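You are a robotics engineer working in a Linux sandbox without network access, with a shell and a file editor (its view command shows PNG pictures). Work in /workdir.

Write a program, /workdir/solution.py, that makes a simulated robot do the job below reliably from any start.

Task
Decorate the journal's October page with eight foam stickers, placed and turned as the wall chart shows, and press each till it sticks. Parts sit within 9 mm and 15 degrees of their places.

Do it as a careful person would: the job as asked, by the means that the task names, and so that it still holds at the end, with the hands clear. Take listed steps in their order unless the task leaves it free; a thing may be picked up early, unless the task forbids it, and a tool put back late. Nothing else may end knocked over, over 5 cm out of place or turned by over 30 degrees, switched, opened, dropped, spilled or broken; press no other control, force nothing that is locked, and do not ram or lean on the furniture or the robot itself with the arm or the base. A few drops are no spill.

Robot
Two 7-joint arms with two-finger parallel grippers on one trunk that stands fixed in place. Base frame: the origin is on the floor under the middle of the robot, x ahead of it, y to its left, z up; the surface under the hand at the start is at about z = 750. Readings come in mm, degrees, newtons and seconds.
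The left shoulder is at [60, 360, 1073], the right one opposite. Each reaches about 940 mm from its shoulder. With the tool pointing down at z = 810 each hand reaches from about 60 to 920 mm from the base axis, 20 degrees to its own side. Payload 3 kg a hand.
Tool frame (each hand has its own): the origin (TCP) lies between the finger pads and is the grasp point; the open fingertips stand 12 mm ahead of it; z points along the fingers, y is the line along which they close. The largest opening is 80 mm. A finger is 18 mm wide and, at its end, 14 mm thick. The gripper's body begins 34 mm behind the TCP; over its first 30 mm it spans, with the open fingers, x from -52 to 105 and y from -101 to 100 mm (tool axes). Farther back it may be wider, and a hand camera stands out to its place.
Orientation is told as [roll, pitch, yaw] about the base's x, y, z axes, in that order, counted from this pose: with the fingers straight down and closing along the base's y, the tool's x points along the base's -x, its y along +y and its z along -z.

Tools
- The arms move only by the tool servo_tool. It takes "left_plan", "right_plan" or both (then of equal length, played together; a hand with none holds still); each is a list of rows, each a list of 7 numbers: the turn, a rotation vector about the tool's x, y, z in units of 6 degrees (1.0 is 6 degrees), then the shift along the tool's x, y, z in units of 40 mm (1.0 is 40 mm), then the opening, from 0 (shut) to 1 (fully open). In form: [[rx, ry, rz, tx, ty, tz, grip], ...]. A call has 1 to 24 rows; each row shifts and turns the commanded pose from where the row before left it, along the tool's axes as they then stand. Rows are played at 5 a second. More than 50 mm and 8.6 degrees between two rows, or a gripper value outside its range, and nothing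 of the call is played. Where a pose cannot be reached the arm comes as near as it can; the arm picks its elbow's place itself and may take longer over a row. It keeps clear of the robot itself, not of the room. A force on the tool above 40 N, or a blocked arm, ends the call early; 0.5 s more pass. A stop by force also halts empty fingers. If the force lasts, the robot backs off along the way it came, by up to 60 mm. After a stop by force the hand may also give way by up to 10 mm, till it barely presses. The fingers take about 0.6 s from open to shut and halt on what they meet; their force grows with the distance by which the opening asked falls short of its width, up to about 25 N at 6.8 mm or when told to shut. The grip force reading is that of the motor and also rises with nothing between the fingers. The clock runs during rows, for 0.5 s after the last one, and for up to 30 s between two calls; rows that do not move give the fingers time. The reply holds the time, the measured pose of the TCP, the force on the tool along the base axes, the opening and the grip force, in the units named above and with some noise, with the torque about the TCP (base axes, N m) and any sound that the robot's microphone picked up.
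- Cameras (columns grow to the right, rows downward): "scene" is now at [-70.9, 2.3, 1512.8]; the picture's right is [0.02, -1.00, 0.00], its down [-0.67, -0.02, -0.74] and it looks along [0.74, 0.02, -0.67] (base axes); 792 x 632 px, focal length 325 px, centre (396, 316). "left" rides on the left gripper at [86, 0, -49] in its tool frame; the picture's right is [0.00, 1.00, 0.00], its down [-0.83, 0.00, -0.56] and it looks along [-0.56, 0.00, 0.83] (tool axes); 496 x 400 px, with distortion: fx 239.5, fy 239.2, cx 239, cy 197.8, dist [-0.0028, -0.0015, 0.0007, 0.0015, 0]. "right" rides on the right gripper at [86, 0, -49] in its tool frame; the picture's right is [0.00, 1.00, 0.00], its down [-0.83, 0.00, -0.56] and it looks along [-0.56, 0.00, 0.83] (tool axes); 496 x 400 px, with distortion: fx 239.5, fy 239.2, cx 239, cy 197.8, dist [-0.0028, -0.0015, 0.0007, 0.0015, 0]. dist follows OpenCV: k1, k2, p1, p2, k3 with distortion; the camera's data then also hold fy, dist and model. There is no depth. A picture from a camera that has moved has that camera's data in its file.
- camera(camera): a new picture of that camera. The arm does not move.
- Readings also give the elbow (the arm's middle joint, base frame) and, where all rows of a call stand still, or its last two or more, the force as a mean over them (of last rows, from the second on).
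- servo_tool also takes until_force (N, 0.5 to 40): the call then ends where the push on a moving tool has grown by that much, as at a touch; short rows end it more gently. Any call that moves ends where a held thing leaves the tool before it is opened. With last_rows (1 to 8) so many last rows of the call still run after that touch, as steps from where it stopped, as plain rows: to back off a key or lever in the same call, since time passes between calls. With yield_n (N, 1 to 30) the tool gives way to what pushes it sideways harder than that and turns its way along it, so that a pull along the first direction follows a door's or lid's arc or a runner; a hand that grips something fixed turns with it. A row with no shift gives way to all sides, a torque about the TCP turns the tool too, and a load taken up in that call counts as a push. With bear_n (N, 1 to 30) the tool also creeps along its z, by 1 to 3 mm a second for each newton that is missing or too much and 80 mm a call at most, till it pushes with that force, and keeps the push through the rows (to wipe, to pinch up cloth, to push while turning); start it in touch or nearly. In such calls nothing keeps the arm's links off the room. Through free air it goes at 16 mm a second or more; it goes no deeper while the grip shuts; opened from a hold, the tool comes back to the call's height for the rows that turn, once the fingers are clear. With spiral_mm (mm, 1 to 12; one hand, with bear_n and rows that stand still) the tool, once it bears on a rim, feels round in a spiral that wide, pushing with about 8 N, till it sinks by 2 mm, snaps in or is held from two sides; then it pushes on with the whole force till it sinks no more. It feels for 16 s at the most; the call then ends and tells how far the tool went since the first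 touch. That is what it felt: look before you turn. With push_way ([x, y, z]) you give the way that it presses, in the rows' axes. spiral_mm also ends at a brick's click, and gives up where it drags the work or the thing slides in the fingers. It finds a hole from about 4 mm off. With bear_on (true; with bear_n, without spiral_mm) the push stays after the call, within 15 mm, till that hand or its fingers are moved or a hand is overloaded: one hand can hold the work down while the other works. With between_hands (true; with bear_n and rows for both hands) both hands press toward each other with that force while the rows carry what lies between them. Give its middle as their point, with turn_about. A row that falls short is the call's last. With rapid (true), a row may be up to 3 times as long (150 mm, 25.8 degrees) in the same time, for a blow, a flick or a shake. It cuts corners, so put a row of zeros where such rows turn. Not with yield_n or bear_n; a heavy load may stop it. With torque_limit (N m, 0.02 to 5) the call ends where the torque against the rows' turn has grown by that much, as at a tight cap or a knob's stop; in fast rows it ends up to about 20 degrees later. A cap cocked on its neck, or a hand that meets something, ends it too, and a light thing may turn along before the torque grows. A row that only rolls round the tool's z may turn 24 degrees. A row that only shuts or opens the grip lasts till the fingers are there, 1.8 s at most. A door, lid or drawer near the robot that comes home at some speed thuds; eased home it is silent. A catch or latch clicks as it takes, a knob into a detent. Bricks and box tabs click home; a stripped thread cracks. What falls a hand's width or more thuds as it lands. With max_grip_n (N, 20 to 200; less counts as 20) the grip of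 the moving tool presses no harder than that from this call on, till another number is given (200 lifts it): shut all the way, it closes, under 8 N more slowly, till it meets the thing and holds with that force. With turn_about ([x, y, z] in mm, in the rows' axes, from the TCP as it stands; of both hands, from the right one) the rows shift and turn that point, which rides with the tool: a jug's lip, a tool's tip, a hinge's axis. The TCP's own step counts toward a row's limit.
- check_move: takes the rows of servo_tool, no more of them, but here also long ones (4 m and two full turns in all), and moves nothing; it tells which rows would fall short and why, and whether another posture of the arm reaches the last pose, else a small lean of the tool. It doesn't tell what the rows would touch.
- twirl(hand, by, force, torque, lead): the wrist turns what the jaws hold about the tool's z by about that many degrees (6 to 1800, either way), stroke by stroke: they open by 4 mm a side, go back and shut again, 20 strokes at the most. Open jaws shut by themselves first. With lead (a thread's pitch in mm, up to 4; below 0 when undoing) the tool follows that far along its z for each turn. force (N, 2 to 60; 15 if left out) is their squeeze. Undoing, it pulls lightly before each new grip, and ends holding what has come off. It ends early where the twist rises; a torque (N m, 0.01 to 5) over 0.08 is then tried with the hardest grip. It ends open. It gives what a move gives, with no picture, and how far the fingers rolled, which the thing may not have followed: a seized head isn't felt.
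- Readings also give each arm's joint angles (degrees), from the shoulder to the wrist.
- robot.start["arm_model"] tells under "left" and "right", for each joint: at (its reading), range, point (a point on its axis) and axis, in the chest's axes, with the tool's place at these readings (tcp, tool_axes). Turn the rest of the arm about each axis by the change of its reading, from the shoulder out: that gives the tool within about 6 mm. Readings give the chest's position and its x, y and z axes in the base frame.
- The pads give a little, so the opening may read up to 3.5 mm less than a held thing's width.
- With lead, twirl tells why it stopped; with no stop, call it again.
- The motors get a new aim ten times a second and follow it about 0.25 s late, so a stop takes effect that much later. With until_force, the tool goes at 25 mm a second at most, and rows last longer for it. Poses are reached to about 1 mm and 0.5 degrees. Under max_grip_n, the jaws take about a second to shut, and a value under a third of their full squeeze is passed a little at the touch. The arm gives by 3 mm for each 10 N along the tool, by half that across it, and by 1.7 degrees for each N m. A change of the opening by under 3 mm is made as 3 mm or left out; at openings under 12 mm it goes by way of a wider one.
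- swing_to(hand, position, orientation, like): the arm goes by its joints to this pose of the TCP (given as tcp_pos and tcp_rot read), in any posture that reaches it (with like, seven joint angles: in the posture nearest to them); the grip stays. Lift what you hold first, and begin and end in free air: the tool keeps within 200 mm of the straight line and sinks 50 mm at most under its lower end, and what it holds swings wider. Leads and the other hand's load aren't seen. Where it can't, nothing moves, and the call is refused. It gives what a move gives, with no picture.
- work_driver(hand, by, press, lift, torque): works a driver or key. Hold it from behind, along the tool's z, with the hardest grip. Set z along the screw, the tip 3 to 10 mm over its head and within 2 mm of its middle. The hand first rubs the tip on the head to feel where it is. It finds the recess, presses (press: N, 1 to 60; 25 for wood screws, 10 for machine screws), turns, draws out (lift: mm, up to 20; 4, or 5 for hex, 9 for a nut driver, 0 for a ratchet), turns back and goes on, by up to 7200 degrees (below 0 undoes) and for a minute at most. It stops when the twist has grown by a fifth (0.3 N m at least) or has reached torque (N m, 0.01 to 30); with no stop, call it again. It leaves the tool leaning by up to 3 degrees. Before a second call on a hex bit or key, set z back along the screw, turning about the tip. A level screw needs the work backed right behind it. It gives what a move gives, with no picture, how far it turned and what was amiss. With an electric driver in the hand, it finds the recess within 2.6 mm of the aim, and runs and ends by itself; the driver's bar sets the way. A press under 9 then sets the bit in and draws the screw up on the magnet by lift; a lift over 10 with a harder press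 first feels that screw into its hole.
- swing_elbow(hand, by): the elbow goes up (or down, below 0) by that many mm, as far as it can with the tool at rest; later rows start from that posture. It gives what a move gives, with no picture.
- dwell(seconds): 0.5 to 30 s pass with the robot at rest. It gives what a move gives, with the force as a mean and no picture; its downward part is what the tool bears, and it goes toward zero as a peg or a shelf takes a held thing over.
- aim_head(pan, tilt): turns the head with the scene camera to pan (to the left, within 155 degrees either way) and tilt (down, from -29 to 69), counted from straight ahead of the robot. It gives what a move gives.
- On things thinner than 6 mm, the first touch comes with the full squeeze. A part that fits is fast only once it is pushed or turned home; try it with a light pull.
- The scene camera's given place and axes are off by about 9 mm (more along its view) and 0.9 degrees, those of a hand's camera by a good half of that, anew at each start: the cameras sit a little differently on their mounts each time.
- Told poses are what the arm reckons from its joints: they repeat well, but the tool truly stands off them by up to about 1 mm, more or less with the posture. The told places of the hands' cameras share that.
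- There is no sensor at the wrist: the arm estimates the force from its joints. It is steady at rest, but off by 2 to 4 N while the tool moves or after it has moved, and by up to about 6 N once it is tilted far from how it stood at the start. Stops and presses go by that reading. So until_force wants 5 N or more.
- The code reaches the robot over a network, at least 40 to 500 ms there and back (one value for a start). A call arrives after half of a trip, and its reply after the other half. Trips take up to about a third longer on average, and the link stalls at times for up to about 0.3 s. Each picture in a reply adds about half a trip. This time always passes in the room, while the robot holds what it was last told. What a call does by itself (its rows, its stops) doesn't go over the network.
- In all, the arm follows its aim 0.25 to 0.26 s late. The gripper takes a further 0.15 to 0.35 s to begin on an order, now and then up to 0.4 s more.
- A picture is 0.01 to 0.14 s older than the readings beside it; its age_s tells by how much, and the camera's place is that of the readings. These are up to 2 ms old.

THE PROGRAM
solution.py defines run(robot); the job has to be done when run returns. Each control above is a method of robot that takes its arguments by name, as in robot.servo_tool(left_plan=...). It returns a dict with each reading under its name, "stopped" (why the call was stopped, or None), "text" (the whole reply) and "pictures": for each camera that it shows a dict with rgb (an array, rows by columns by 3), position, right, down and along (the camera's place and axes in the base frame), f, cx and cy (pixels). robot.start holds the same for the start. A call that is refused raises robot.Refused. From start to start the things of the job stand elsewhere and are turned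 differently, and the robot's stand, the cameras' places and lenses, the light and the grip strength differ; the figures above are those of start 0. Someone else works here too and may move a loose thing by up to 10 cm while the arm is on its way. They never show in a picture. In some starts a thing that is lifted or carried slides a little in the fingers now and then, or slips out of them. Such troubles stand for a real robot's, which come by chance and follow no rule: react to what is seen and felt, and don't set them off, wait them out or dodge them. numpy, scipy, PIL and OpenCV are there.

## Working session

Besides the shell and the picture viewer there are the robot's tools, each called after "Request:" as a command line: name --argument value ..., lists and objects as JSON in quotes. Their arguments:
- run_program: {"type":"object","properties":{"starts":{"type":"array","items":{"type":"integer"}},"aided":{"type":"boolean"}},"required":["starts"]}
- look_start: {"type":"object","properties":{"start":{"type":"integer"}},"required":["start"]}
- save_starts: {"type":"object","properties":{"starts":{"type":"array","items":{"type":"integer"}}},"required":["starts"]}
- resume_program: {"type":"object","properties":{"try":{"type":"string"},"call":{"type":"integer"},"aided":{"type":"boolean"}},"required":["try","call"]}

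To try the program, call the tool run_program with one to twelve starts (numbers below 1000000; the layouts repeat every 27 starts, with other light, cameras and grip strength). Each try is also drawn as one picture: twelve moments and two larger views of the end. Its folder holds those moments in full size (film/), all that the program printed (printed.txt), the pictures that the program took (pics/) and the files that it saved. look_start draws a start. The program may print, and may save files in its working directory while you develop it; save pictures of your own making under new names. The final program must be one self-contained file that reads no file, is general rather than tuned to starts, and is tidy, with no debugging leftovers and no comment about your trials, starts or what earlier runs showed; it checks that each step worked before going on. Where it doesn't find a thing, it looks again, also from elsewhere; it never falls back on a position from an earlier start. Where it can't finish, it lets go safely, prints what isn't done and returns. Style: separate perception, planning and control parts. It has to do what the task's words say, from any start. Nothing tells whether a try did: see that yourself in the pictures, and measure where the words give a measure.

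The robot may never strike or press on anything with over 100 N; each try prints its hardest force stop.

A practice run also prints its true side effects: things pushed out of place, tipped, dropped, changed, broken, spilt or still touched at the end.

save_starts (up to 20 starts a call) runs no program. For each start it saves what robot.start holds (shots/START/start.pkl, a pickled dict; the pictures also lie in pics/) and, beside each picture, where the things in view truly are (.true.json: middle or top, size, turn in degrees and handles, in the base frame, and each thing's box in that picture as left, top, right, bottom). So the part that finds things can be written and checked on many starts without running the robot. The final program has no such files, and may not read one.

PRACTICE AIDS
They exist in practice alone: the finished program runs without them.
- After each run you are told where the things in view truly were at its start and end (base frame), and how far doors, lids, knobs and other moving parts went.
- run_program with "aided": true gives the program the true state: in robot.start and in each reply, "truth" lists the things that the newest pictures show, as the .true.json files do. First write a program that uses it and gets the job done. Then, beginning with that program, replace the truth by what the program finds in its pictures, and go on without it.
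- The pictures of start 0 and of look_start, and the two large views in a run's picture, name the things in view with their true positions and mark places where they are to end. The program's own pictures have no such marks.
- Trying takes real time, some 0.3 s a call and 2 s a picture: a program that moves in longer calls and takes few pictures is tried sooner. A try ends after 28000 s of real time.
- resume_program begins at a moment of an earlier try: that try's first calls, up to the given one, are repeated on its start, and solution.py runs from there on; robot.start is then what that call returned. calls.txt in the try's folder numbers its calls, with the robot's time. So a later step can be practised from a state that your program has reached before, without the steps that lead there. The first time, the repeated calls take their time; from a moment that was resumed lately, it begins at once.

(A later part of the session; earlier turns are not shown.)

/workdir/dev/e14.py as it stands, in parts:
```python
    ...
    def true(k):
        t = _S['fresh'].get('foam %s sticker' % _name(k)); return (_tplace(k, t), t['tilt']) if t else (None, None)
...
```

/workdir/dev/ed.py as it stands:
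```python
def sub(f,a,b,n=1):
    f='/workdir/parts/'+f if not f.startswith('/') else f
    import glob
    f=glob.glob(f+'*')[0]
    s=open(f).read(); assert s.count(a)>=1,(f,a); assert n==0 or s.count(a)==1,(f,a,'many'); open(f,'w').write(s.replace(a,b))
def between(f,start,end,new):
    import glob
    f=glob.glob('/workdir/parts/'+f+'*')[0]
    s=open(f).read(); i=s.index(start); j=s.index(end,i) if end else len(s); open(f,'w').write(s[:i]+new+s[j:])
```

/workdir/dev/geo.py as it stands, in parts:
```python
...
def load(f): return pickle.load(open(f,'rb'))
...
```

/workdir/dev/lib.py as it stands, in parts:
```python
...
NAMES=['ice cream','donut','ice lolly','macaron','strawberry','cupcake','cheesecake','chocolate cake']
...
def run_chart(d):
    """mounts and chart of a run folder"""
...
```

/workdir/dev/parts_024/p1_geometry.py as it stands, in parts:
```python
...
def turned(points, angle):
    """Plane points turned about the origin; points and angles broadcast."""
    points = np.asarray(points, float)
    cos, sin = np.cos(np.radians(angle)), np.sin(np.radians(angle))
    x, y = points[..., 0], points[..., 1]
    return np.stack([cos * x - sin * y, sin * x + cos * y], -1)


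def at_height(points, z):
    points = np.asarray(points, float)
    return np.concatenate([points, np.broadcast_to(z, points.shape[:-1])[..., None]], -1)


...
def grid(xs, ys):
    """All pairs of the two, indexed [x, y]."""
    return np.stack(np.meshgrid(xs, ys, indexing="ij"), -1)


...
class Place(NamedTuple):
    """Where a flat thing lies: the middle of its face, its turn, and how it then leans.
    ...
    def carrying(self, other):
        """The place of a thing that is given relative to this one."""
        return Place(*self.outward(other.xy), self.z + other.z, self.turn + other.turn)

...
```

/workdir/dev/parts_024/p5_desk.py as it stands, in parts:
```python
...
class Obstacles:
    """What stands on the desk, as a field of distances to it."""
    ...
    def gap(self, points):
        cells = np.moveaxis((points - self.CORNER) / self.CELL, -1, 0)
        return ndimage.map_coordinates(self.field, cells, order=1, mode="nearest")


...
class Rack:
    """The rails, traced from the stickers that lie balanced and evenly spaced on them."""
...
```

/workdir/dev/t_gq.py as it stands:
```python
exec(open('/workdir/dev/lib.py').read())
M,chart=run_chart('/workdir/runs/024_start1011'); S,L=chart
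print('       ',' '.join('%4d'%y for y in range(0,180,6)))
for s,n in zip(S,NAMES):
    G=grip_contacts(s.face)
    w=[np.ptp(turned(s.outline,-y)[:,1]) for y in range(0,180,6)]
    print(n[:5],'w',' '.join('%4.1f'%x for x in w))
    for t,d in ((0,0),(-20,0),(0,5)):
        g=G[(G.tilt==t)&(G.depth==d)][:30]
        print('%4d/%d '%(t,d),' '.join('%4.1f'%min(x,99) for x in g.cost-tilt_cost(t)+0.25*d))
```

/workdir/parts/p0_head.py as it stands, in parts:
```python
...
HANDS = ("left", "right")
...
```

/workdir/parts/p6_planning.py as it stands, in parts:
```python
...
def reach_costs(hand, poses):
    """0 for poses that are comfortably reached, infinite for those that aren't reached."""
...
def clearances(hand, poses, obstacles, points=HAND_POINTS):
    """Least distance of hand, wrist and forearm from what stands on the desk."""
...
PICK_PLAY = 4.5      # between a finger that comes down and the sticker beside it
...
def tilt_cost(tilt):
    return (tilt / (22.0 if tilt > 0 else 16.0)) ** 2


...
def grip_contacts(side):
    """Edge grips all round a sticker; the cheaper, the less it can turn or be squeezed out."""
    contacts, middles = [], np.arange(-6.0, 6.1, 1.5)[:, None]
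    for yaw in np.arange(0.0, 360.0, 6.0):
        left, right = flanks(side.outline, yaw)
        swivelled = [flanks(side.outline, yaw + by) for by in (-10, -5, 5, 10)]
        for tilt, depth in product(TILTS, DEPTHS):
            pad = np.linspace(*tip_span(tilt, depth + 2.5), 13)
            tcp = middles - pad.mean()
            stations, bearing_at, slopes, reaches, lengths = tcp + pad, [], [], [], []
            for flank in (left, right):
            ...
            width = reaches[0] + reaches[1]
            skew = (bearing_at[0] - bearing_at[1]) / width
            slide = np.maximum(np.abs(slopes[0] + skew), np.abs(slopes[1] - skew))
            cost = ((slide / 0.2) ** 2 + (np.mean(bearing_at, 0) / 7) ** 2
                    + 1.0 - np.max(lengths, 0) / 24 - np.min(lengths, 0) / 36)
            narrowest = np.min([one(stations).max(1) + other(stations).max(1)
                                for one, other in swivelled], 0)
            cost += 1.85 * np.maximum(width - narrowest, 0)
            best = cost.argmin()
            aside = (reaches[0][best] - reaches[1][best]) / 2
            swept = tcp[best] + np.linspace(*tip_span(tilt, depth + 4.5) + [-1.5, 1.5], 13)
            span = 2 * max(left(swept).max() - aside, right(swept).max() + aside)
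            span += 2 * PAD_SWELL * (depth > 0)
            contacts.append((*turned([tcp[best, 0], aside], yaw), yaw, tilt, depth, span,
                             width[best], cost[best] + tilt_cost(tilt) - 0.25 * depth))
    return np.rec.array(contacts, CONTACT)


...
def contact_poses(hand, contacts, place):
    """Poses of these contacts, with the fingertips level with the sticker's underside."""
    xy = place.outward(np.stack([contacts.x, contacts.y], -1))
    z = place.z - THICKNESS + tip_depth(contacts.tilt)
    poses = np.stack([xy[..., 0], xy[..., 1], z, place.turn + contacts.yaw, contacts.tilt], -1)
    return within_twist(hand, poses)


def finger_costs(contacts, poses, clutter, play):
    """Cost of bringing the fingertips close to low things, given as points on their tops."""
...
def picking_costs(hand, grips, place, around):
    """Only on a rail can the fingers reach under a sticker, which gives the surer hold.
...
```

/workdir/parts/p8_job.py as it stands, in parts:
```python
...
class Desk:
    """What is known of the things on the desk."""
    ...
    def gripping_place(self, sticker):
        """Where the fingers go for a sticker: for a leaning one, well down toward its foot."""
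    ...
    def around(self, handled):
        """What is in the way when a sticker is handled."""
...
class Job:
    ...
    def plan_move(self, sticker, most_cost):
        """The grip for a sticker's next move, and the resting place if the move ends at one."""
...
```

```bash
cd /workdir && cp parts/p6_planning.py view/p6_before.py && python3 - <<'E'
exec(open('/workdir/dev/ed.py').read())
sub('p6',"""contacts, middles = [], np.arange(-6.0, 6.1, 1.5)[:, None]""","""contacts, middles = [], np.arange(-9.0, 9.1, 1.5)[:, None]""")
sub('p6',"""            best = cost.argmin()
            aside""","""            cost = (cost + ndimage.maximum_filter1d(cost, 5)) / 2    # the hand may be 3 mm off
            cost += 1.5 * np.maximum(cost - 2.0, 0)
            best = 2 + cost[2:-2].argmin()
            aside""")
E
python3 dev/t_gq.py | grep -v ' 0/5'; grep '| ok$' view/grips.txt | awk '{for(i=1;i<=NF;i++) if($i ~ /^yaw/){y=substr($i,4)%180; n=$3; if($4!="l"&&$4!="r") n=n $4; c[n" "y]++}} END{for(k in c) print k,c[k]}' | sort -k1,1 -k2,2n | awk '{if($1!=p){printf "\n%s:",$1;p=$1} printf " %s×%s",$2,$3}'
```

```text
           0    6   12   18   24   30   36   42   48   54   60   66   72   78   84   90   96  102  108  114  120  126  132  138  144  150  156  162  168  174
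ice c w 42.0 42.5 43.2 44.8 46.0 47.3 48.5 49.1 49.3 49.0 48.3 49.1 49.5 49.3 48.6 47.5 46.7 47.9 48.6 48.9 48.8 48.4 47.5 46.2 44.8 44.2 43.2 41.9 41.3 41.8
   0/0   2.3  5.6  6.9 12.1 16.4 12.2  9.7  4.7  2.1  1.5  0.6  4.7  6.9  6.4 10.8  2.3  0.4  4.4  7.7  3.0  4.6 10.3  7.6  6.7  6.5  9.5  8.9  2.1  1.0  2.0
 -20/0   2.4  8.9 14.1 12.9 11.2 16.2 16.9 11.1  7.3  8.0  4.7 10.7 12.9  6.2 10.2  6.9  4.2  9.5 13.7 11.0 14.0 11.6  7.0  8.1 11.5  9.4  7.8  4.8  2.7  1.9
donut w 32.0 32.5 32.7 32.9 33.1 33.7 34.0 34.2 34.2 34.0 33.7 33.1 32.7 32.4 31.9 31.0 30.7 30.0 29.3 28.7 29.0 29.3 29.5 29.7 29.8 30.0 30.1 30.2 30.8 31.6
   0/0   3.7  2.4  1.6  1.2  1.2  2.0  1.7  1.0  1.2  1.8  2.7  1.8  2.7  5.0  5.5  4.3  6.3  6.0  1.4  0.3  0.8  1.5  1.2  1.0  1.0  0.9  1.2  1.0  2.2  5.3
 -20/0   7.7  6.6  4.6  2.5  1.8  3.2  4.3  2.5  2.6  4.6  5.6  5.2  8.1  7.4  7.1  8.9  8.1  3.4  1.8  1.2  1.8  3.1  3.1  2.0  1.8  1.7  2.0  1.8  2.8  6.1
ice l w 31.0 31.8 32.3 32.5 32.6 32.4 32.1 32.1 32.1 32.0 32.3 32.7 33.0 33.0 32.9 32.5 31.8 30.9 29.8 28.4 27.8 28.7 29.3 29.8 30.2 30.3 30.2 30.0 29.9 30.6
   0/0   4.7  4.8  4.1  1.9  1.5  1.3  0.5  0.4  0.4  0.4  1.0  2.1  1.8  1.4  3.1  6.7 10.6 13.7 11.4  1.7  0.4  2.3  5.4  4.0  2.9  1.6  1.6  1.0  0.4  2.0
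 -20/0   6.1  9.3  8.6  6.2  3.5  2.5  1.7  1.4  1.6  1.3  1.9  4.1  3.5  5.3 11.4 19.5 18.0 13.9  7.7  1.9  1.0  3.6  9.0  9.8  7.5  4.2  3.3  2.2  2.0  3.3
macar w 23.5 25.4 28.5 31.4 34.0 36.3 38.2 39.8 41.1 42.1 42.6 42.9 43.0 43.5 43.7 43.5 44.2 44.6 44.4 43.8 42.9 41.7 40.0 38.1 36.4 34.7 32.7 30.4 27.9 25.1
   0/0  -0.1  7.6 32.3 50.3 57.1 63.3 68.7 42.7 21.3 10.3  5.5  2.3  1.0  1.4  1.6  0.3  1.3  2.0  4.7  9.4 16.7 25.2 25.6 35.1 51.8 59.5 49.6 41.9 31.9  7.1
 -20/0   0.6  2.9 11.3 20.7 32.3 46.9 61.0 66.9 81.5 74.0 24.3  8.1  1.7  1.7  3.2  1.8  5.8  6.3 19.8 28.6 29.6 54.3 73.1 64.7 51.3 42.6 31.7 20.0 11.0  2.6
straw w 25.5 25.5 25.2 24.7 24.5 24.9 25.6 26.1 26.7 27.8 28.9 29.7 30.4 30.7 30.7 30.5 30.4 30.0 29.3 28.3 27.2 26.8 26.3 25.7 25.0 24.8 24.7 25.0 25.4 25.6
   0/0   1.2  1.7  1.6  0.5  0.4  1.4  4.8  7.4  7.6 10.4 10.3  7.5  4.1  1.9  1.2  1.4  3.3  6.5  9.7  8.2  4.9  5.3  5.6  3.9  1.3  0.5  0.3  0.9  1.8  1.4
 -20/0   1.9  3.5  3.5  1.4  1.1  2.1  5.7  8.3  9.4 12.6 14.7 16.0 13.4  7.9  4.6  4.7 11.6 12.7  8.9  7.0  7.2  9.5  8.7  4.3  1.8  1.3  1.3  1.9  4.0  2.1
cupca w 26.5 25.6 25.5 26.0 27.2 28.1 28.9 30.3 31.6 32.7 33.5 34.0 34.1 33.9 33.4 32.5 31.8 30.9 30.0 30.6 31.3 31.8 32.0 32.2 32.3 32.1 31.6 30.7 29.6 28.2
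   0/0   9.4  1.6  0.9  2.3 10.7 13.1 12.0 14.2 17.0 13.1  7.9  4.3  1.6  3.8  5.2  6.5  7.1  1.7  0.2  1.6  4.3  3.3  1.6  1.1  1.8  5.3  9.2 14.5 21.1 19.4
 -20/0   8.5  3.5  1.2  2.0  9.0 17.5 23.9 16.5 16.4 19.5 22.0 16.8  6.6 10.0 13.3 11.8  6.3  2.5  1.0  1.9  6.7  7.0  4.0  3.2  7.3 19.6 27.0 20.6 15.7 12.0
chees w 27.5 28.6 30.0 31.2 32.3 33.1 33.6 34.0 34.1 33.9 33.5 32.8 31.9 30.7 29.2 27.5 26.0 24.3 23.4 22.5 21.9 21.5 21.2 22.0 23.1 24.1 25.2 26.1 26.8 27.3
   0/0   7.8 11.4 15.6 14.8 11.9  7.5  4.1  1.9  1.5  3.3  6.4 10.9 18.8 26.8 31.0 23.3 18.8 14.8 11.8  7.0  3.4  0.9  0.5  3.5 13.1 15.7 15.2 12.9 10.4  8.7
 -20/0  13.6 11.4 14.3 18.0 21.5 21.2 13.7  7.7  5.3 14.4 24.2 37.1 37.0 28.8 21.3 18.7 17.3 13.1 10.4  7.2  3.6  1.5  1.4  4.0  7.5 12.6 16.8 23.6 22.0 16.9
choco w 30.5 30.1 29.8 29.6 29.0 28.2 27.1 25.7 24.5 24.8 24.9 24.9 24.8 24.5 24.6 25.0 26.4 27.5 28.5 29.6 30.5 31.3 31.8 32.2 32.4 32.2 31.8 31.1 31.1 30.9
   0/0   2.9  2.4  5.0  7.7 10.8 15.4 12.2  3.5  0.8  1.2  1.4  1.5  1.2  0.6  0.7  1.5  7.2 14.9 17.8 13.8 10.4  7.4  4.0  2.0  1.4  2.1  1.7  0.9  1.6  2.5
 -20/0   5.8  7.9 16.5 20.9 14.8 10.3  8.9  4.1  1.9  3.7  2.5  3.0  3.7  1.7  2.1  2.1  4.0  7.6 13.3 23.2 22.9 17.7 12.7  6.6  4.8  5.2  3.8  1.9  3.7  5.7

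cheese: -59×1 -58×1 -50×1 -48×1 -47×2 -45×1 18×2 72×3 74×1 126×1 132×23 133×10 134×1
chocol: -97×1 -55×1 -29×1 46×1 48×1 64×1 66×1 70×3 71×2 72×16 75×1 76×1 78×1 80×3 90×2 126×1 144×1 150×1 155×1
cupcak: -114×1 -107×1 -74×1 -73×2 -72×4 -67×1 -48×1 10×1 11×1 12×2 65×1 66×5 67×1 72×17 73×1 74×1 100×1 102×2 105×3 106×2 107×2 108×19 109×2 114×1 132×1
donut: -113×1 -108×1 -84×1 -73×1 -72×1 -71×1 -70×1 -67×2 -66×1 -64×2 -63×1 -62×2 -57×1 -48×1 -47×1 -43×1 66×1 70×1 71×3 72×6 74×1 76×1 78×1 90×5 93×1 96×1 108×4 114×9 120×3 126×2 144×1 146×1
icecr: -122×1 -120×1 -119×1 -118×1 -90×2 -89×1 -85×1 -84×3 -83×2 54×2 60×18 89×3 90×12 92×1 94×1 96×3 97×1 144×2
icelo: -126×1 -119×2 -118×1 -18×1 -13×1 54×5 55×1 57×1 59×1 60×13 61×2 63×1 102×4 108×2 114×26 120×4 162×1 168×1
macaro: -179×2 -178×1 -92×1 -89×1 -2×2 0×20 1×3 2×2 3×1 6×4 12×1 54×2 60×1 61×1 71×1 72×3 78×1 79×1 90×1 96×1 178×1 179×1
strawb: -98×1 -97×1 -96×1 -95×1 -93×1 -92×1 -90×3 -85×1 84×7 85×1 89×1 90×15 91×2
```

```bash
cd /workdir && cat > dev/t_plan3.py <<'E'
exec(open('/workdir/dev/lib.py').read())
import time, json
M,(st,lett)=run_chart('/workdir/runs/024_start1011')
P0=np.load('view/pts0.npy'); P0=P0[(P0[:,2]>773)&(P0[:,0]<760)&((P0[:,1]>20)|(P0[:,1]<-200))]
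DT=[-10,0,20,0,0,-20,0,20]
def layout(s):
    T={}
    for f in glob.glob(f'shots/{s}/pics/*.true.json'):
        for t in json.load(open(f))['things']: T[t['name']]=t
    for n,ref in (('pink highlighter cap',(675,135)),('grey fineliner cap',(704,147)),('thermal printer',(642,-280)),('magenta gel pen cap',(658,103)),('black fineliner cap',(669,79))):
        if n in T: d=np.array(T[n]['centre'][:2])-ref; break
    S=[T.get('foam %s sticker'%n) for n in NAMES]
    return d,S
REL=np.array([(68,0),(-60,56),(0,56),(68,56),(-60,0),(-60,-56),(0,0),(0,-56.)])
def make(s):
    d,S=layout(s); j=[i for i,t in enumerate(S) if t]
    if not j: return None
    j=j[0]; yaw=S[j]['yaw']+90; c=np.array(S[j]['centre'][:2])-turned(REL[j],yaw)
    rack=at_height(c+turned(grid(np.arange(-75,85,1.5),np.arange(-80,80,1.5)).reshape(-1,2),yaw),783.)
    D=Desk(Obstacles(np.r_[P0+np.r_[d,0],rack]),Place(605+d[0],230+d[1],757.,0))
    D.places={k:Place(*(c+turned(r-(turned(k.outline,dt).min(0)+turned(k.outline,dt).max(0))/2,yaw)),782.,yaw+dt) for k,r,dt in zip(st,REL,DT)}; D.rack=Rack(D.places)
    J=Job.__new__(Job); J.desk=D; J.stickers=st; J.lettering=lett; J.working=None; J.penalties=defaultdict(float)
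    return J,d,c,yaw
if __name__=='__main__':
  for s in map(int,sys.argv[1:]) if len(sys.argv)>1 else range(27):
    m=make(s)
    if not m: print(s,'no truth'); continue
    J,d,c,yaw=m; D=J.desk; txt='%2d dy%4.0f rack %.0f,%.0f '%(s,d[1],*c); t0=time.time()
    for k,n in zip(st,NAMES):
        txt+='| '+n[:2]+n[4]+' '
        for i in range(4):
            try: ch,rest=J.plan_move(k,np.inf)
            except Failure as e: txt+='FAIL '; break
            J.working=ch.hand; g=ch.contact
            txt+='%s%.0f/%.0f/%.0f:%.0f(%.1f) '%(ch.hand[0].upper(),g.yaw%180,g.tilt,g.depth,ch.cost,g.cost-tilt_cost(g.tilt)+0.25*g.depth)
            D.places[k]=rest or D.page.carrying(k.goal)
            if not rest: break
    print(txt,flush=True)
E
(python3 dev/t_plan3.py 0 1 2 3 4 5 6 7 8 9 10 11 12 13 > view/a.txt &  python3 dev/t_plan3.py 14 15 16 17 18 19 20 21 22 23 24 25 26 > view/b.txt; wait); cat view/a.txt view/b.txt
```

```text
 0 dy   0 rack 781,-86 | icc R60/-20/2:3(0.7) L96/0/0:1(0.4) | dot L72/0/5:3(2.7) | icl R54/-8/5:1(0.4) L114/-25/0:6(2.0) | mar R0/32/0:6(0.7) | stw L90/-8/5:2(1.5) | cua R108/0/5:-0(0.2) L108/0/0:2(0.2) | chs R132/0/0:3(0.5) | cho R72/0/5:1(1.2) 
 1 dy   0 rack 785,-76 | icc R60/-20/2:4(0.7) L96/0/0:1(0.4) | dot L66/0/5:3(1.8) | icl R54/-8/5:1(0.4) L114/-25/0:6(2.0) | mar R6/25/0:8(2.6) | stw L84/-8/5:1(1.1) | cua R108/0/5:-0(0.2) L108/0/0:2(0.2) | chs R132/8/0:3(0.5) | cho R72/0/5:1(1.2) 
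 2 dy-100 rack 764,-175 | icc R96/-8/5:1(0.3) L96/0/0:1(0.4) | dot R114/0/0:2(0.3) L114/0/0:1(0.3) | icl R60/0/5:1(1.0) L114/-25/0:6(2.0) | mar R0/-8/0:3(-0.1) | stw R84/0/5:0(1.2) | cua R108/0/2:1(0.2) | chs R132/0/0:2(0.5) | cho R72/0/5:1(1.2) 
 3 dy-100 rack 813,-170 | icc R60/-25/2:6(1.0) L96/0/0:1(0.4) | dot R114/0/0:2(0.3) L114/0/0:1(0.3) | icl R54/-8/5:1(0.4) L114/-25/0:6(2.0) | mar R0/32/0:5(0.7) | stw R84/0/5:0(1.2) | cua R108/0/2:1(0.2) | chs R132/0/0:2(0.5) | cho R72/0/5:1(1.2) 
 4 dy -50 rack 760,-140 | icc R96/-14/5:2(0.3) L96/0/0:1(0.4) | dot L120/0/0:2(0.8) | icl R60/0/5:1(1.0) L114/-25/0:7(2.0) | mar R0/-8/0:3(-0.1) | stw R84/-8/5:0(1.1) | cua R108/0/2:1(0.2) | chs R132/0/0:2(0.5) | cho R72/0/5:1(1.2) 
 5 dy-100 rack 750,-172 | icc R96/-8/5:0(0.3) L96/0/0:1(0.4) | dot R114/0/0:2(0.3) L114/0/0:1(0.3) | icl R60/0/5:1(1.0) L114/-25/0:6(2.0) | mar R0/-8/0:2(-0.1) | stw R84/0/5:0(1.2) | cua R108/0/2:1(0.2) | chs R132/0/0:2(0.5) | cho R72/0/5:1(1.2) 
 6 dy   0 rack 784,-74 | icc R54/-20/2:6(1.7) L96/0/0:1(0.4) | dot L54/0/0:3(1.8) | icl R54/-8/5:1(0.4) L114/-25/0:6(2.0) | mar R0/-25/0:7(0.7) | stw L84/-14/5:1(1.1) | cua R108/0/5:-0(0.2) L108/0/0:2(0.2) | chs R132/0/0:3(0.5) | cho R72/0/5:1(1.2) 
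 7 dy -50 rack 789,-123 | icc R60/-20/2:3(0.7) L96/0/0:1(0.4) | dot R114/0/0:2(0.3) L114/0/0:1(0.3) | icl R60/0/5:1(1.0) L114/-25/0:7(2.0) | mar R0/-20/0:6(0.6) | stw R84/-8/5:0(1.1) | cua R108/0/2:1(0.2) | chs R132/0/0:2(0.5) | cho R72/0/5:1(1.2) 
 8 dy  50 rack 745,-52 | icc R96/-14/5:2(0.3) L96/0/0:1(0.4) | dot L120/0/0:3(0.8) | icl L78/0/5:0(1.4) L114/-25/0:6(2.0) | mar R0/-20/0:5(0.6) | stw L84/0/5:1(1.2) | cua L108/0/2:1(0.2) | chs L132/-8/0:3(0.5) | cho R72/0/5:2(1.2) 
 9 dy   0 rack 769,-78 | icc R60/-20/2:4(0.7) L96/0/0:1(0.4) | dot L114/0/0:2(0.3) | icl R60/0/5:1(1.0) L114/-25/0:6(2.0) | mar L90/-20/0:13(1.8) | stw L84/-8/5:0(1.1) | cua R108/0/5:-0(0.2) L108/0/0:2(0.2) | chs R132/0/0:3(0.5) | cho R72/0/5:1(1.2) 
10 dy 100 rack 760,16 | icc L174/32/0:8(2.0) L96/0/0:0(0.4) | dot L150/8/0:3(0.9) L114/0/0:0(0.3) | icl L60/0/5:0(1.0) L114/-25/0:5(2.0) | mar L0/-14/0:4(0.4) | stw L84/0/5:0(1.2) | cua L108/0/2:1(0.2) | chs L132/0/0:2(0.5) | cho L72/-14/5:3(1.1) 
11 dy -50 rack 763,-125 | icc R96/-14/5:1(0.3) L96/0/0:1(0.4) | dot R114/0/0:2(0.3) L114/0/0:1(0.3) | icl R60/0/5:1(1.0) L114/-25/0:7(2.0) | mar R72/-20/5:2(0.9) R0/-8/0:0(-0.1) | stw R84/-8/5:0(1.1) | cua R108/0/2:1(0.2) | chs R132/0/0:2(0.5) | cho R72/0/5:1(1.2) 
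12 dy  50 rack 749,-26 | icc R60/-20/2:3(0.7) L96/0/0:1(0.4) | dot L138/8/0:3(1.0) L114/0/0:0(0.3) | icl L60/0/5:-0(1.0) L114/-25/0:6(2.0) | mar L0/-14/0:4(0.4) | stw L84/0/5:0(1.2) | cua L108/0/2:1(0.2) | chs L132/-8/0:3(0.5) | cho R72/0/5:2(1.2) 
13 dy   0 rack 749,-92 | icc R96/-14/5:2(0.3) L96/0/0:1(0.4) | dot L120/0/0:2(0.8) | icl R60/0/5:1(1.0) L114/-25/0:6(2.0) | mar R0/-14/0:4(0.4) | stw L84/0/5:1(1.2) | cua R108/0/5:-0(0.2) L108/0/0:2(0.2) | chs R132/0/0:3(0.5) | cho R72/0/5:1(1.2) 
14 dy 100 rack 783,13 | icc L174/32/0:8(2.0) L96/0/0:0(0.4) | dot L138/-8/0:4(1.0) | icl L54/8/5:0(0.4) L114/-25/0:5(2.0) | mar L0/20/0:4(0.6) L0/-8/0:0(-0.1) | stw L84/0/5:0(1.2) | cua L108/0/2:1(0.2) | chs L132/-8/0:3(0.5) | cho R90/-8/0:5(1.5) 
15 dy   0 rack 786,-77 | icc R54/-20/2:6(1.7) L96/0/0:1(0.4) | dot L54/0/0:3(1.8) | icl R54/-8/5:1(0.4) L114/-25/0:6(2.0) | mar R6/32/0:7(2.4) | stw L84/-14/5:2(1.1) | cua R108/0/5:-0(0.2) L108/0/0:2(0.2) | chs R132/8/0:3(0.5) | cho R72/0/5:1(1.2) 
16 dy  50 rack 753,-39 | icc R60/-20/2:3(0.7) L96/0/0:1(0.4) | dot L54/0/0:3(1.8) | icl L60/0/5:0(1.0) L114/-25/0:6(2.0) | mar L0/20/0:4(0.6) L0/-8/0:0(-0.1) | stw L84/0/5:0(1.2) | cua L108/0/2:1(0.2) | chs L132/-8/0:3(0.5) | cho R72/0/5:2(1.2) 
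17 dy-100 rack 756,-182 | icc R96/-8/5:0(0.3) L96/0/0:1(0.4) | dot R114/0/0:2(0.3) L114/0/0:1(0.3) | icl R60/0/5:1(1.0) L114/-25/0:6(2.0) | mar R0/-8/0:2(-0.1) | stw R84/0/5:0(1.2) | cua R108/0/2:1(0.2) | chs R132/0/0:2(0.5) | cho R72/0/5:1(1.2) 
18 dy   0 rack 797,-87 | icc R60/-25/2:7(1.0) L96/0/0:1(0.4) | dot L66/0/5:3(1.8) | icl R54/-14/2:2(0.4) L114/-25/0:6(2.0) | mar R0/32/0:6(0.7) | stw L90/-20/5:3(1.4) | cua R108/0/5:-0(0.2) L108/0/0:2(0.2) | chs R132/8/0:3(0.5) | cho R72/0/5:1(1.2) 
19 dy -50 rack 769,-128 | icc R96/-14/5:1(0.3) L96/0/0:1(0.4) | dot R114/0/0:2(0.3) L114/0/0:1(0.3) | icl R60/0/5:1(1.0) L114/-25/0:7(2.0) | mar R72/-20/5:3(0.9) R0/-8/0:0(-0.1) | stw R84/-8/5:0(1.1) | cua R108/0/2:1(0.2) | chs R132/0/0:2(0.5) | cho R72/0/5:1(1.2) 
20 dy   0 rack 785,-80 | icc R60/-25/2:7(1.0) L96/0/0:1(0.4) | dot L114/0/0:2(0.3) | icl R60/-8/5:1(1.0) L114/-25/0:6(2.0) | mar R0/-20/0:6(0.6) | stw L84/-14/5:2(1.1) | cua R108/0/5:-0(0.2) L108/0/0:2(0.2) | chs R132/0/0:3(0.5) | cho R72/0/5:1(1.2) 
21 dy  50 rack 755,-12 | icc R60/-20/2:4(0.7) L96/0/0:1(0.4) | dot L48/0/0:3(1.2) L114/0/0:0(0.3) | icl L54/8/5:1(0.4) L114/-25/0:6(2.0) | mar L0/-14/0:4(0.4) | stw L84/0/5:0(1.2) | cua L108/0/2:1(0.2) | chs L132/0/0:3(0.5) | cho R72/0/5:2(1.2) 
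22 dy -50 rack 765,-122 | icc R60/-14/2:2(0.6) L96/0/0:1(0.4) | dot R114/0/0:2(0.3) L114/0/0:1(0.3) | icl R60/0/5:1(1.0) L114/-25/0:7(2.0) | mar R0/-14/0:4(0.4) | stw R84/-8/5:0(1.1) | cua R108/0/2:1(0.2) | chs R132/0/0:2(0.5) | cho R72/0/5:1(1.2) 
23 dy   0 rack 751,-108 | icc R96/-14/5:1(0.3) L96/0/0:1(0.4) | dot L114/0/0:2(0.3) | icl L60/-20/5:6(1.0) | mar R0/-14/0:3(0.4) | stw L84/-8/5:1(1.1) | cua R108/0/5:-0(0.2) L108/0/0:2(0.2) | chs R132/0/0:3(0.5) | cho R72/0/5:1(1.2) 
24 dy-100 rack 812,-182 | icc R60/-20/2:5(0.7) L96/0/0:1(0.4) | dot R114/0/0:2(0.3) L114/0/0:1(0.3) | icl R60/-8/5:1(1.0) L114/-25/0:6(2.0) | mar R0/-20/0:6(0.6) | stw R84/-8/5:0(1.1) | cua R108/0/2:1(0.2) | chs R132/0/0:2(0.5) | cho R72/0/5:1(1.2) 
25 dy   0 rack 768,-80 | icc R60/-20/2:3(0.7) L96/0/0:1(0.4) | dot L120/0/0:2(0.8) | icl R60/0/5:1(1.0) L114/-25/0:6(2.0) | mar R0/-20/0:5(0.6) | stw L84/-8/5:1(1.1) | cua R108/0/5:-0(0.2) L108/0/0:2(0.2) | chs R132/0/0:3(0.5) | cho R72/0/5:1(1.2) 
26 dy   0 rack 769,-79 | icc R60/-20/2:3(0.7) L96/0/0:1(0.4) | dot R114/0/0:2(0.3) L114/0/0:1(0.3) | icl R60/-8/5:1(1.0) L114/-25/0:6(2.0) | mar R0/-20/0:6(0.6) | stw L84/-8/5:1(1.1) | cua R108/0/5:-0(0.2) L108/0/0:2(0.2) | chs R132/0/0:3(0.5) | cho R72/0/5:1(1.2) 
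```

```bash
cd /workdir && grep 'ice cr' view/grips.txt | cut -c1-130; cat dev/t_draw.py
```

```text
/02t1005 94.5 ice cr r yaw54 t-25 d2.5 o51.8 w48.1 c3.4> 782.0 -3.3 [-2.3 0.7] 38.6/0.1 |  | pick:the fingers didn't get hold 
/02t1014 92.1 ice cr r yaw54 t-25 d2.5 o52.0 w48.4 c3.0> 782.0 -4.3 [1.4 0.3] 43.2/3.2 | x-1.6 y-7.7 yaw54 | ok
unstart0 951.6 ice cr r yaw60 t-20 d2.5 o45.6 w45.5 c1.8> 782.0 -18.2 [-0.5 0.2] 40.1/6.6 | x-1.2 y-4.6 yaw60 | ok
s/0rt108 83.3 ice cr r yaw60 t-20 d2.5 o45.4 w45.3 c1.9> 782.0 -18.9 [ 0.3 -0. ] 40.9/5.5 | x-1.1 y-4.7 yaw60 | ok
ns/art99 92.3 ice cr r yaw60 t-25 d2.5 o45.2 w45.2 c2.8> 782.0 -5.9 [ 1.2 -0. ] 39.9/5.1 | x-1.7 y-5.5 yaw60 | ok
/02t1001 69.0 ice cr r yaw60 t-25 d2.5 o48.6 w45.5 c2.5> 782.0 -11.6 [-0.4 -0.6] 41.0/6.4 | x-0.6 y-4.4 yaw60 | ok
/02t1002 77.5 ice cr r yaw60 t-25 d2.5 o47.9 w44.9 c2.8> 782.0 -9.5 [0.4 0.9] 40.4/5.6 | x-1.5 y-5.6 yaw60 | ok
/02t1006 89.7 ice cr r yaw60 t-20 d2.5 o48.1 w45.1 c1.7> 782.0 -7.8 [-1.4 -0.3] 40.0/5.5 | x-1.2 y-4.6 yaw60 | ok
/02t1008 77.1 ice cr r yaw60 t-20 d2.5 o48.2 w45.1 c1.9> 782.0 8.7 [-5.6 -0.6] 35.2/0.0 |  | pick:the fingers didn't get hold 
/02t1011 91.0 ice cr r yaw60 t-14 d2.5 o51.3 w48.2 c0.6> 782.0 -12.7 [-2.2 1.1] 39.4/0.0 |  | pick:the fingers didn't get hold 
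/02t1015 88.6 ice cr r yaw60 t-20 d2.5 o51.4 w48.2 c1.5> 782.0 -12.9 [-2.1 1.1] 42.5/3.9 | x1.0 y-4.1 yaw60 | ok
s/0rt108 4595.0 ice cr r yaw90 t-8 d0.0 o45.0 w45.0 c0.6> 786.5 16.2 [-0.7 -0.3] 41.4/3.9 | x-2.2 y-5.2 yaw97 | ok
/02t1004 70.1 ice cr r yaw90 t-14 d5.0 o48.0 w45.0 c-0.2> 782.0 -9.8 [-1.8 0. ] 40.3/4.7 | x-2.0 y2.0 yaw89 | ok
/02t1007 80.0 ice cr r yaw90 t-14 d5.0 o48.9 w45.9 c0.0> 782.0 -12.5 [-2.7 -0.7] 41.8/3.3 | x-3.0 y1.0 yaw89 | ok
/02t1010 85.6 ice cr r yaw90 t-14 d5.0 o49.0 w45.8 c-0.1> 782.0 -21.2 [ 0. -0.7] 41.0/5.1 | x-2.6 y4.2 yaw94 | ok
/02t1012 87.5 ice cr r yaw90 t-14 d5.0 o48.5 w45.5 c-0.1> 782.0 -6.4 [2.1 0.2] 40.0/5.0 | x-3.3 y2.3 yaw89 | ok
/02t1016 84.0 ice cr r yaw90 t-8 d5.0 o49.0 w45.9 c-0.5> 782.0 -10.8 [-0.9 -0.2] 40.8/6.7 | x-2.4 y2.5 yaw92 | ok
/02t1013 88.5 ice cr l yaw150 t25 d2.5 o47.0 w44.0 c4.9> 782.0 -8.5 [0.9 0.6] 34.9/0.1 |  | pick:the fingers didn't get hold 
/02t1009 84.3 ice cr l yaw324 t-25 d2.5 o47.9 w44.9 c5.4> 782.0 -16.3 [1.4 1.2] 38.7/2.9 | x-2.1 y4.1 yaw324 | ok
/02t1007 136.5 ice cr l yaw240 t0 d0.0 o45.2 w45.1 c0.7> 761.0 -0.8 [ 1.7 -0.2] 42.5/3.2 | x-0.2 y-5.3 yaw-118 | ok
/02t1010 134.1 ice cr l yaw240 t0 d0.0 o45.6 w45.5 c0.7> 761.0 -0.3 [ 1.3 -1.7] 42.2/4.7 | x0.3 y-4.8 yaw-119 | ok
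/02t1012 138.0 ice cr l yaw240 t0 d0.0 o45.4 w45.2 c0.7> 761.0 -1.7 [-0.9 0.1] 41.8/4.3 | x-0.1 y-4.6 yaw-120 | ok
/02t1016 132.5 ice cr l yaw240 t0 d0.0 o45.2 w45.2 c0.7> 761.0 -1.0 [2.8 1.2] 41.1/6.2 | x-0.2 y-5.7 yaw-122 | ok
unstart0 1282.0 ice cr l yaw270 t0 d0.0 o46.0 w46.0 c0.4> 761.0 -11.2 [-0.5 -1.2] 42.9/2.0 | x-1.9 y-4.1 yaw-83 | ok
s/0rt108 4649.3 ice cr l yaw270 t0 d0.0 o45.0 w45.0 c0.3> 761.0 30.7 [0.3 0.4] 38.5/6.4 | x-2.2 y-4.4 yaw-84 | ok
/02t1002 125.3 ice cr l yaw270 t0 d0.0 o45.5 w45.4 c0.6> 761.0 -60.1 [-0.2 1.1] 40.8/5.1 | x-2.1 y-5.0 yaw-89 | ok
/02t1004 115.9 ice cr l yaw270 t0 d0.0 o45.0 w45.0 c0.3> 761.0 -0.7 [-0.4 1. ] 41.6/2.9 | x-2.5 y-1.8 yaw-90 | ok
/02t1006 144.3 ice cr l yaw270 t0 d0.0 o45.5 w45.5 c0.4> 761.0 -1.3 [-0.4 0.4] 41.2/3.7 | x-2.3 y-1.4 yaw-90 | ok
/02t1009 141.9 ice cr l yaw270 t0 d0.0 o45.5 w45.4 c0.4> 761.0 -60.0 [-0.4 0.4] 41.6/2.2 | x-2.5 y-6.1 yaw-83 | ok
/02t1001 112.8 ice cr l yaw276 t0 d0.0 o46.4 w46.3 c0.5> 761.0 -59.7 [1.4 0.6] 41.9/3.5 | x-2.2 y-5.6 yaw-84 | ok
/02t1014 150.9 ice cr l yaw276 t0 d0.0 o47.4 w47.3 c0.4> 761.0 26.8 [ 0.8 -1.2] 42.2/2.9 | x-2.8 y-3.4 yaw-85 | ok
/02t1015 139.9 ice cr l yaw276 t0 d0.0 o46.7 w46.7 c0.3> 761.0 -0.0 [0.5 0.2] 42.2/2.4 | x-2.6 y-2.4 yaw-84 | ok
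unstart0 1863.7 ice cr l yaw282 t8 d0.0 o48.0 w47.4 c1.9> 761.0 60.5 [-2. 0.4] 37.6/10.1 |  | lay:it slipped out of the finger
exec(open('/workdir/dev/lib.py').read())
M,chart=run_chart('/workdir/runs/024_start1011'); S,L=chart
pickle.dump([(s.outline,s.goal[:]) for s in S],open('/workdir/dev/outl.pkl','wb'))
K=6
def draw(s,g,txt):
    im=np.full((390,390,3),255,np.uint8)
    px=lambda p:np.int32(np.round(195-K*np.asarray(p)[...,::-1]))
    P=s.pattern; 
    for p,v in zip(P.points,P.values):
        cv2.circle(im,tuple(map(int,px(p))),2,(int(np.clip(220-250*v[1],0,255)),int(np.clip(220-200*v[0],0,255)),int(np.clip(220+100*v[0],0,255))),-1)
    cv2.polylines(im,[px(s.outline)],True,(0,0,0),1)
    if g:
        x,y,yaw,t,d,w=g; a,b=tip_span(t,d+2.5)
        for sg in (-1,1):
            r=np.array([[a,sg*w/2],[b,sg*w/2],[b,sg*(w/2+5)],[a,sg*(w/2+5)]])
            cv2.polylines(im,[px(np.array([x,y])+turned(r,yaw))],True,(0,0,255),2)
    cv2.putText(im,txt,(4,14),0,0.5,(0,0,0),1); return im
if __name__=='__main__':
  ims=[draw(S[0],(-0.1,-6.1,60,-14,2.5,48.2),'ice 60'),draw(S[0],(-1.1,3.2,150,25,2.5,44),'ice 150'),draw(S[0],(-3.6,-4.1,90,-8,5,45.9),'ice 90'),draw(S[1],(2.4,-1.8,324,8,0,29.9),'donut'),
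  draw(S[2],(-2.6,2.7,294,-25,0,27.8),'lolly'),draw(S[3],(-1.3,-2.9,60,-20,2.5,42.5),'mac'),draw(S[4],None,'straw'),draw(S[5],(-0.2,-6.5,66,0,0,34),'cup 66'),draw(S[5],(0.3,0.1,108,0,5,30.6),'cup 108'),draw(S[5],(1.5,0.2,12,0,0,25.1),'cup 12'),draw(S[6],None,'cheese'),draw(S[7],None,'choc')]
  cv2.imwrite('/workdir/view/a.png',np.vstack([np.hstack(ims[i:i+4]) for i in range(0,12,4)]))
  print([np.round(s.goal[:2],1) for s in S])
```

```bash
cd /workdir && python3 - <<'E'
s=open('dev/t_draw.py').read().replace("P=s.pattern","P=s.face.pattern")
open('dev/t_draw.py','w').write(s)
E
python3 dev/t_draw.py
```

```text
[array([74.9, 41.6]), array([80.7, -6.6]), array([ 71.9, -49.7]), array([  5.5, -49.1]), array([-30.4,  50.9]), array([-78.1,  46.9]), array([-80.5,   1.6]), array([-75.3, -47.2])]
```

View /workdir/view/a.png

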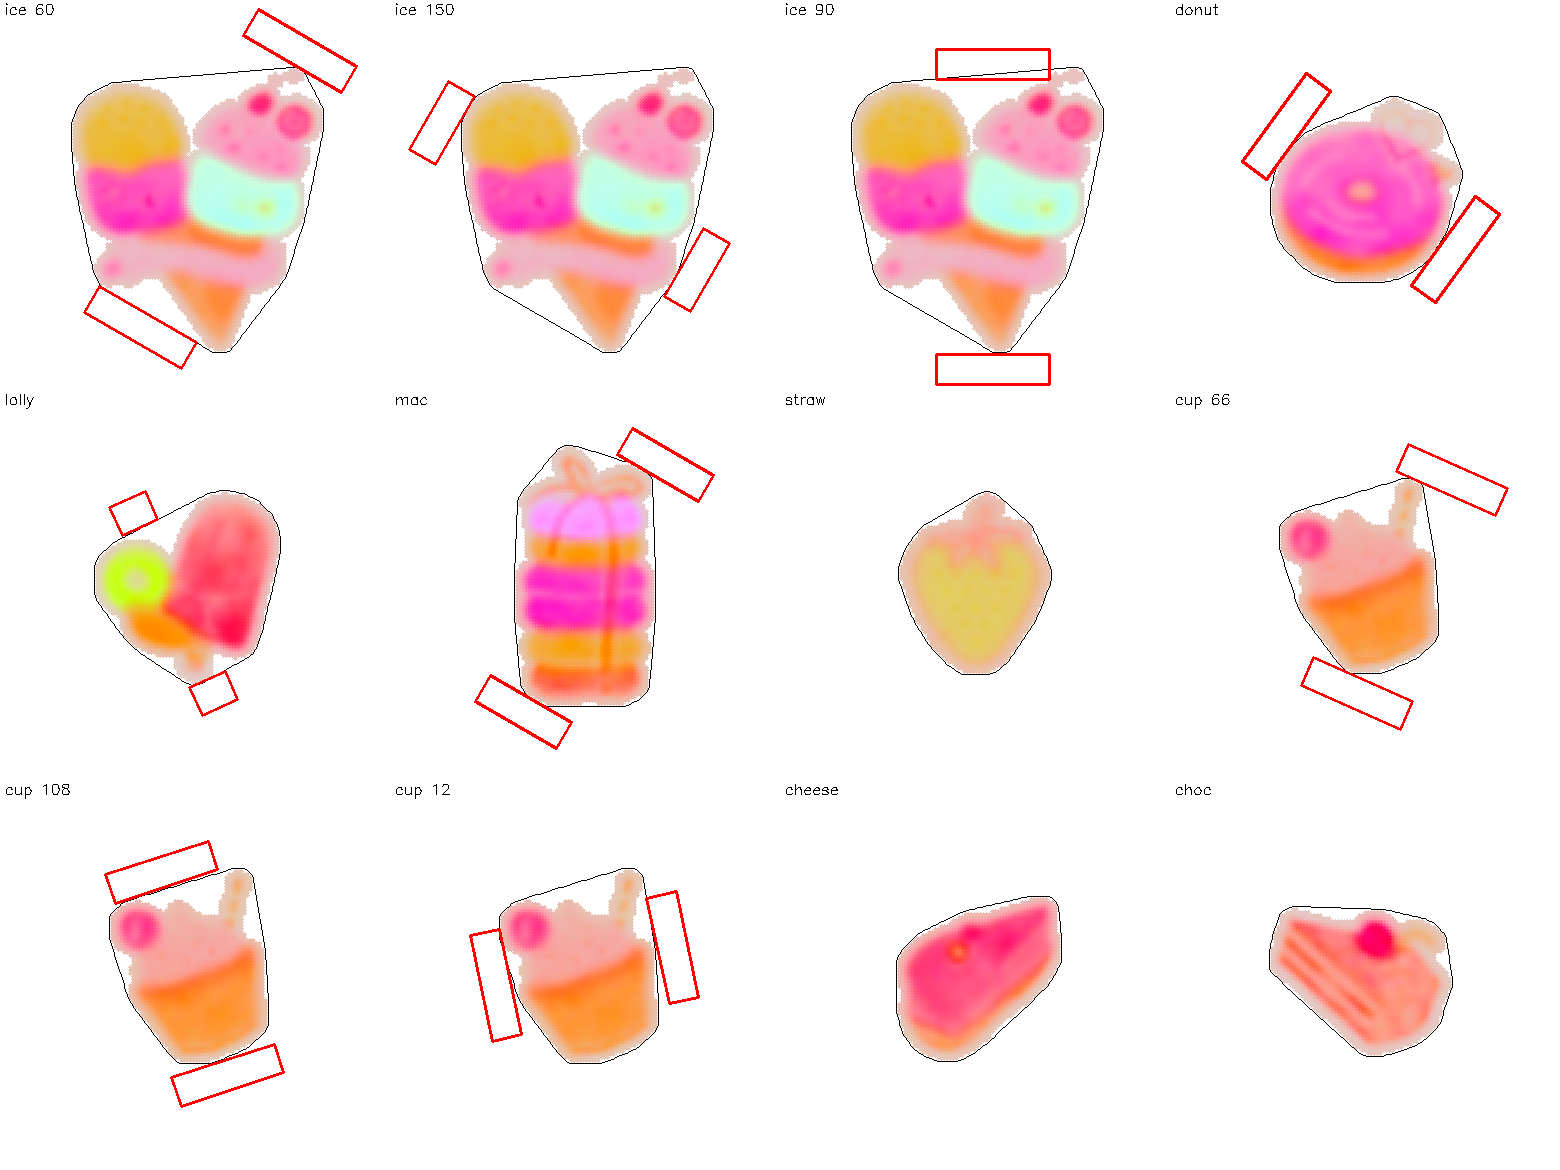

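```bash
cd /workdir && cat > dev/t_alt.py <<'E'
src=open('/workdir/dev/t_plan3.py').read().split("if __name__")[0]; exec(src)
k=st[int(sys.argv[1])]
for s in map(int,sys.argv[2:]):
    J,d,c,yaw=make(s); D=J.desk; G=grip_contacts(k.up); src=D.gripping_place(k); A=D.around(k)
    print(s,np.round(src[:4]))
    for h in HANDS:
        pc=picking_costs(h,G,src,A); tot=pc+G.cost; P=contact_poses(h,G,src); P[:,2]-=G.depth
        rc=reach_costs(h,P); gap=clearances(h,P,D.obstacles); fc=finger_costs(G,P,A.clutter,PICK_PLAY)
        seen=set()
        for i in np.argsort(tot):
            if not np.isfinite(tot[i]) or len(seen)>4: break
            if G.yaw[i]//18 in seen: continue
            seen.add(G.yaw[i]//18)
            print('   ',h,'yaw %3.0f t%3.0f d%.1f tot %.1f = grip %.1f reach %.1f gap %.0f fing %.1f'%(G.yaw[i],G.tilt[i],G.depth[i],tot[i],G.cost[i],rc[i],gap[i],fc[i]))
E
python3 dev/t_alt.py 0 0 3 6 12 18 21 24
```

```text
0 [851. -95. 782. -19.]
    right yaw  60 t-20 d2.5 tot 1.9 = grip 1.7 reach 0.0 gap 19 fing 0.2
    right yaw  96 t-25 d5.0 tot 3.2 = grip 1.5 reach 1.7 gap 21 fing 0.0
    right yaw 234 t 25 d5.0 tot 3.7 = grip 1.6 reach 1.0 gap 22 fing 1.2
    right yaw 228 t 20 d2.5 tot 5.2 = grip 2.2 reach 0.3 gap 30 fing 2.6
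    right yaw  48 t-20 d2.5 tot 5.6 = grip 3.0 reach 0.0 gap 18 fing 2.6
3 [ 884. -168.  782.  -10.]
    right yaw  60 t-25 d2.5 tot 5.0 = grip 2.8 reach 0.7 gap 9 fing 0.0
    right yaw 174 t 32 d0.0 tot 6.8 = grip 4.1 reach 0.0 gap 20 fing 1.2
    right yaw  48 t-20 d2.5 tot 7.0 = grip 3.0 reach 1.4 gap 18 fing 2.6
    right yaw 180 t 25 d0.0 tot 7.4 = grip 3.5 reach 0.2 gap 27 fing 2.2
    right yaw   0 t-25 d0.0 tot 9.2 = grip 4.6 reach 0.2 gap 11 fing 2.2
6 [854. -64. 782.  -3.]
    right yaw  60 t-25 d2.5 tot 5.2 = grip 2.8 reach 0.8 gap 9 fing 0.0
    right yaw 174 t 32 d0.0 tot 6.8 = grip 4.1 reach 0.0 gap 20 fing 1.2
    right yaw  48 t-20 d2.5 tot 7.2 = grip 3.0 reach 1.6 gap 18 fing 2.6
    right yaw 180 t 25 d0.0 tot 7.5 = grip 3.5 reach 0.3 gap 27 fing 2.2
    right yaw   0 t-25 d0.0 tot 9.3 = grip 4.6 reach 0.3 gap 11 fing 2.2
12 [820. -28. 782. -13.]
    left yaw 174 t 25 d0.0 tot 7.5 = grip 3.2 reach 0.7 gap 18 fing 2.1
    left yaw 180 t 25 d0.0 tot 7.7 = grip 3.5 reach 0.6 gap 23 fing 2.2
    left yaw 354 t-25 d0.0 tot 9.3 = grip 4.4 reach 0.7 gap 11 fing 2.1
    left yaw   0 t-25 d0.0 tot 9.6 = grip 4.6 reach 0.6 gap 11 fing 2.2
    left yaw 156 t 25 d0.0 tot 14.0 = grip 9.8 reach 1.3 gap 9 fing 0.0
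    right yaw  60 t-20 d2.5 tot 1.9 = grip 1.7 reach 0.0 gap 19 fing 0.2
    right yaw  96 t-25 d5.0 tot 2.6 = grip 1.5 reach 1.1 gap 22 fing 0.0
    right yaw 228 t 20 d2.5 tot 5.3 = grip 2.2 reach 0.4 gap 30 fing 2.6
    right yaw  48 t-20 d2.5 tot 5.6 = grip 3.0 reach 0.0 gap 18 fing 2.6
    right yaw 174 t 32 d0.0 tot 6.8 = grip 4.1 reach 0.0 gap 20 fing 1.2
18 [868. -80. 782.  -6.]
    right yaw  60 t-25 d2.5 tot 6.2 = grip 2.8 reach 1.8 gap 9 fing 0.0
    right yaw 174 t 32 d0.0 tot 7.4 = grip 4.1 reach 0.6 gap 20 fing 1.2
    right yaw 180 t 32 d0.0 tot 7.8 = grip 4.3 reach 0.1 gap 20 fing 1.8
    right yaw  48 t-25 d2.5 tot 9.7 = grip 4.2 reach 1.1 gap 9 fing 2.7
    right yaw   0 t-25 d0.0 tot 10.3 = grip 4.6 reach 1.3 gap 11 fing 2.2
21 [826.  -6. 782.  -7.]
    left yaw 180 t 25 d0.0 tot 8.2 = grip 3.5 reach 0.3 gap 11 fing 2.2
    left yaw 174 t 20 d0.0 tot 8.2 = grip 2.7 reach 1.8 gap 18 fing 2.2
    left yaw 354 t-20 d0.0 tot 9.0 = grip 3.5 reach 1.8 gap 18 fing 2.2
    left yaw   0 t-25 d0.0 tot 9.3 = grip 4.6 reach 0.3 gap 11 fing 2.2
    left yaw 156 t 20 d0.0 tot 13.4 = grip 8.7 reach 2.0 gap 10 fing 0.2
    right yaw  60 t-20 d2.5 tot 2.8 = grip 1.7 reach 1.0 gap 18 fing 0.2
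    right yaw  48 t-20 d2.5 tot 6.2 = grip 3.0 reach 0.6 gap 18 fing 2.6
    right yaw 228 t 20 d2.5 tot 6.4 = grip 2.2 reach 1.6 gap 30 fing 2.6
    right yaw 174 t 32 d0.0 tot 7.2 = grip 4.1 reach 0.1 gap 13 fing 1.2
    right yaw 180 t 25 d0.0 tot 7.6 = grip 3.5 reach 0.4 gap 27 fing 2.2
24 [ 883. -178.  782.   -8.]
    right yaw  60 t-20 d2.5 tot 3.9 = grip 1.7 reach 2.0 gap 18 fing 0.2
    right yaw  48 t-20 d2.5 tot 6.7 = grip 3.0 reach 1.1 gap 18 fing 2.6
    right yaw 174 t 32 d0.0 tot 6.8 = grip 4.1 reach 0.0 gap 20 fing 1.2
    right yaw 180 t 25 d0.0 tot 7.2 = grip 3.5 reach 0.0 gap 27 fing 2.2
    right yaw 354 t-20 d0.0 tot 8.8 = grip 3.5 reach 1.7 gap 21 fing 2.2
```

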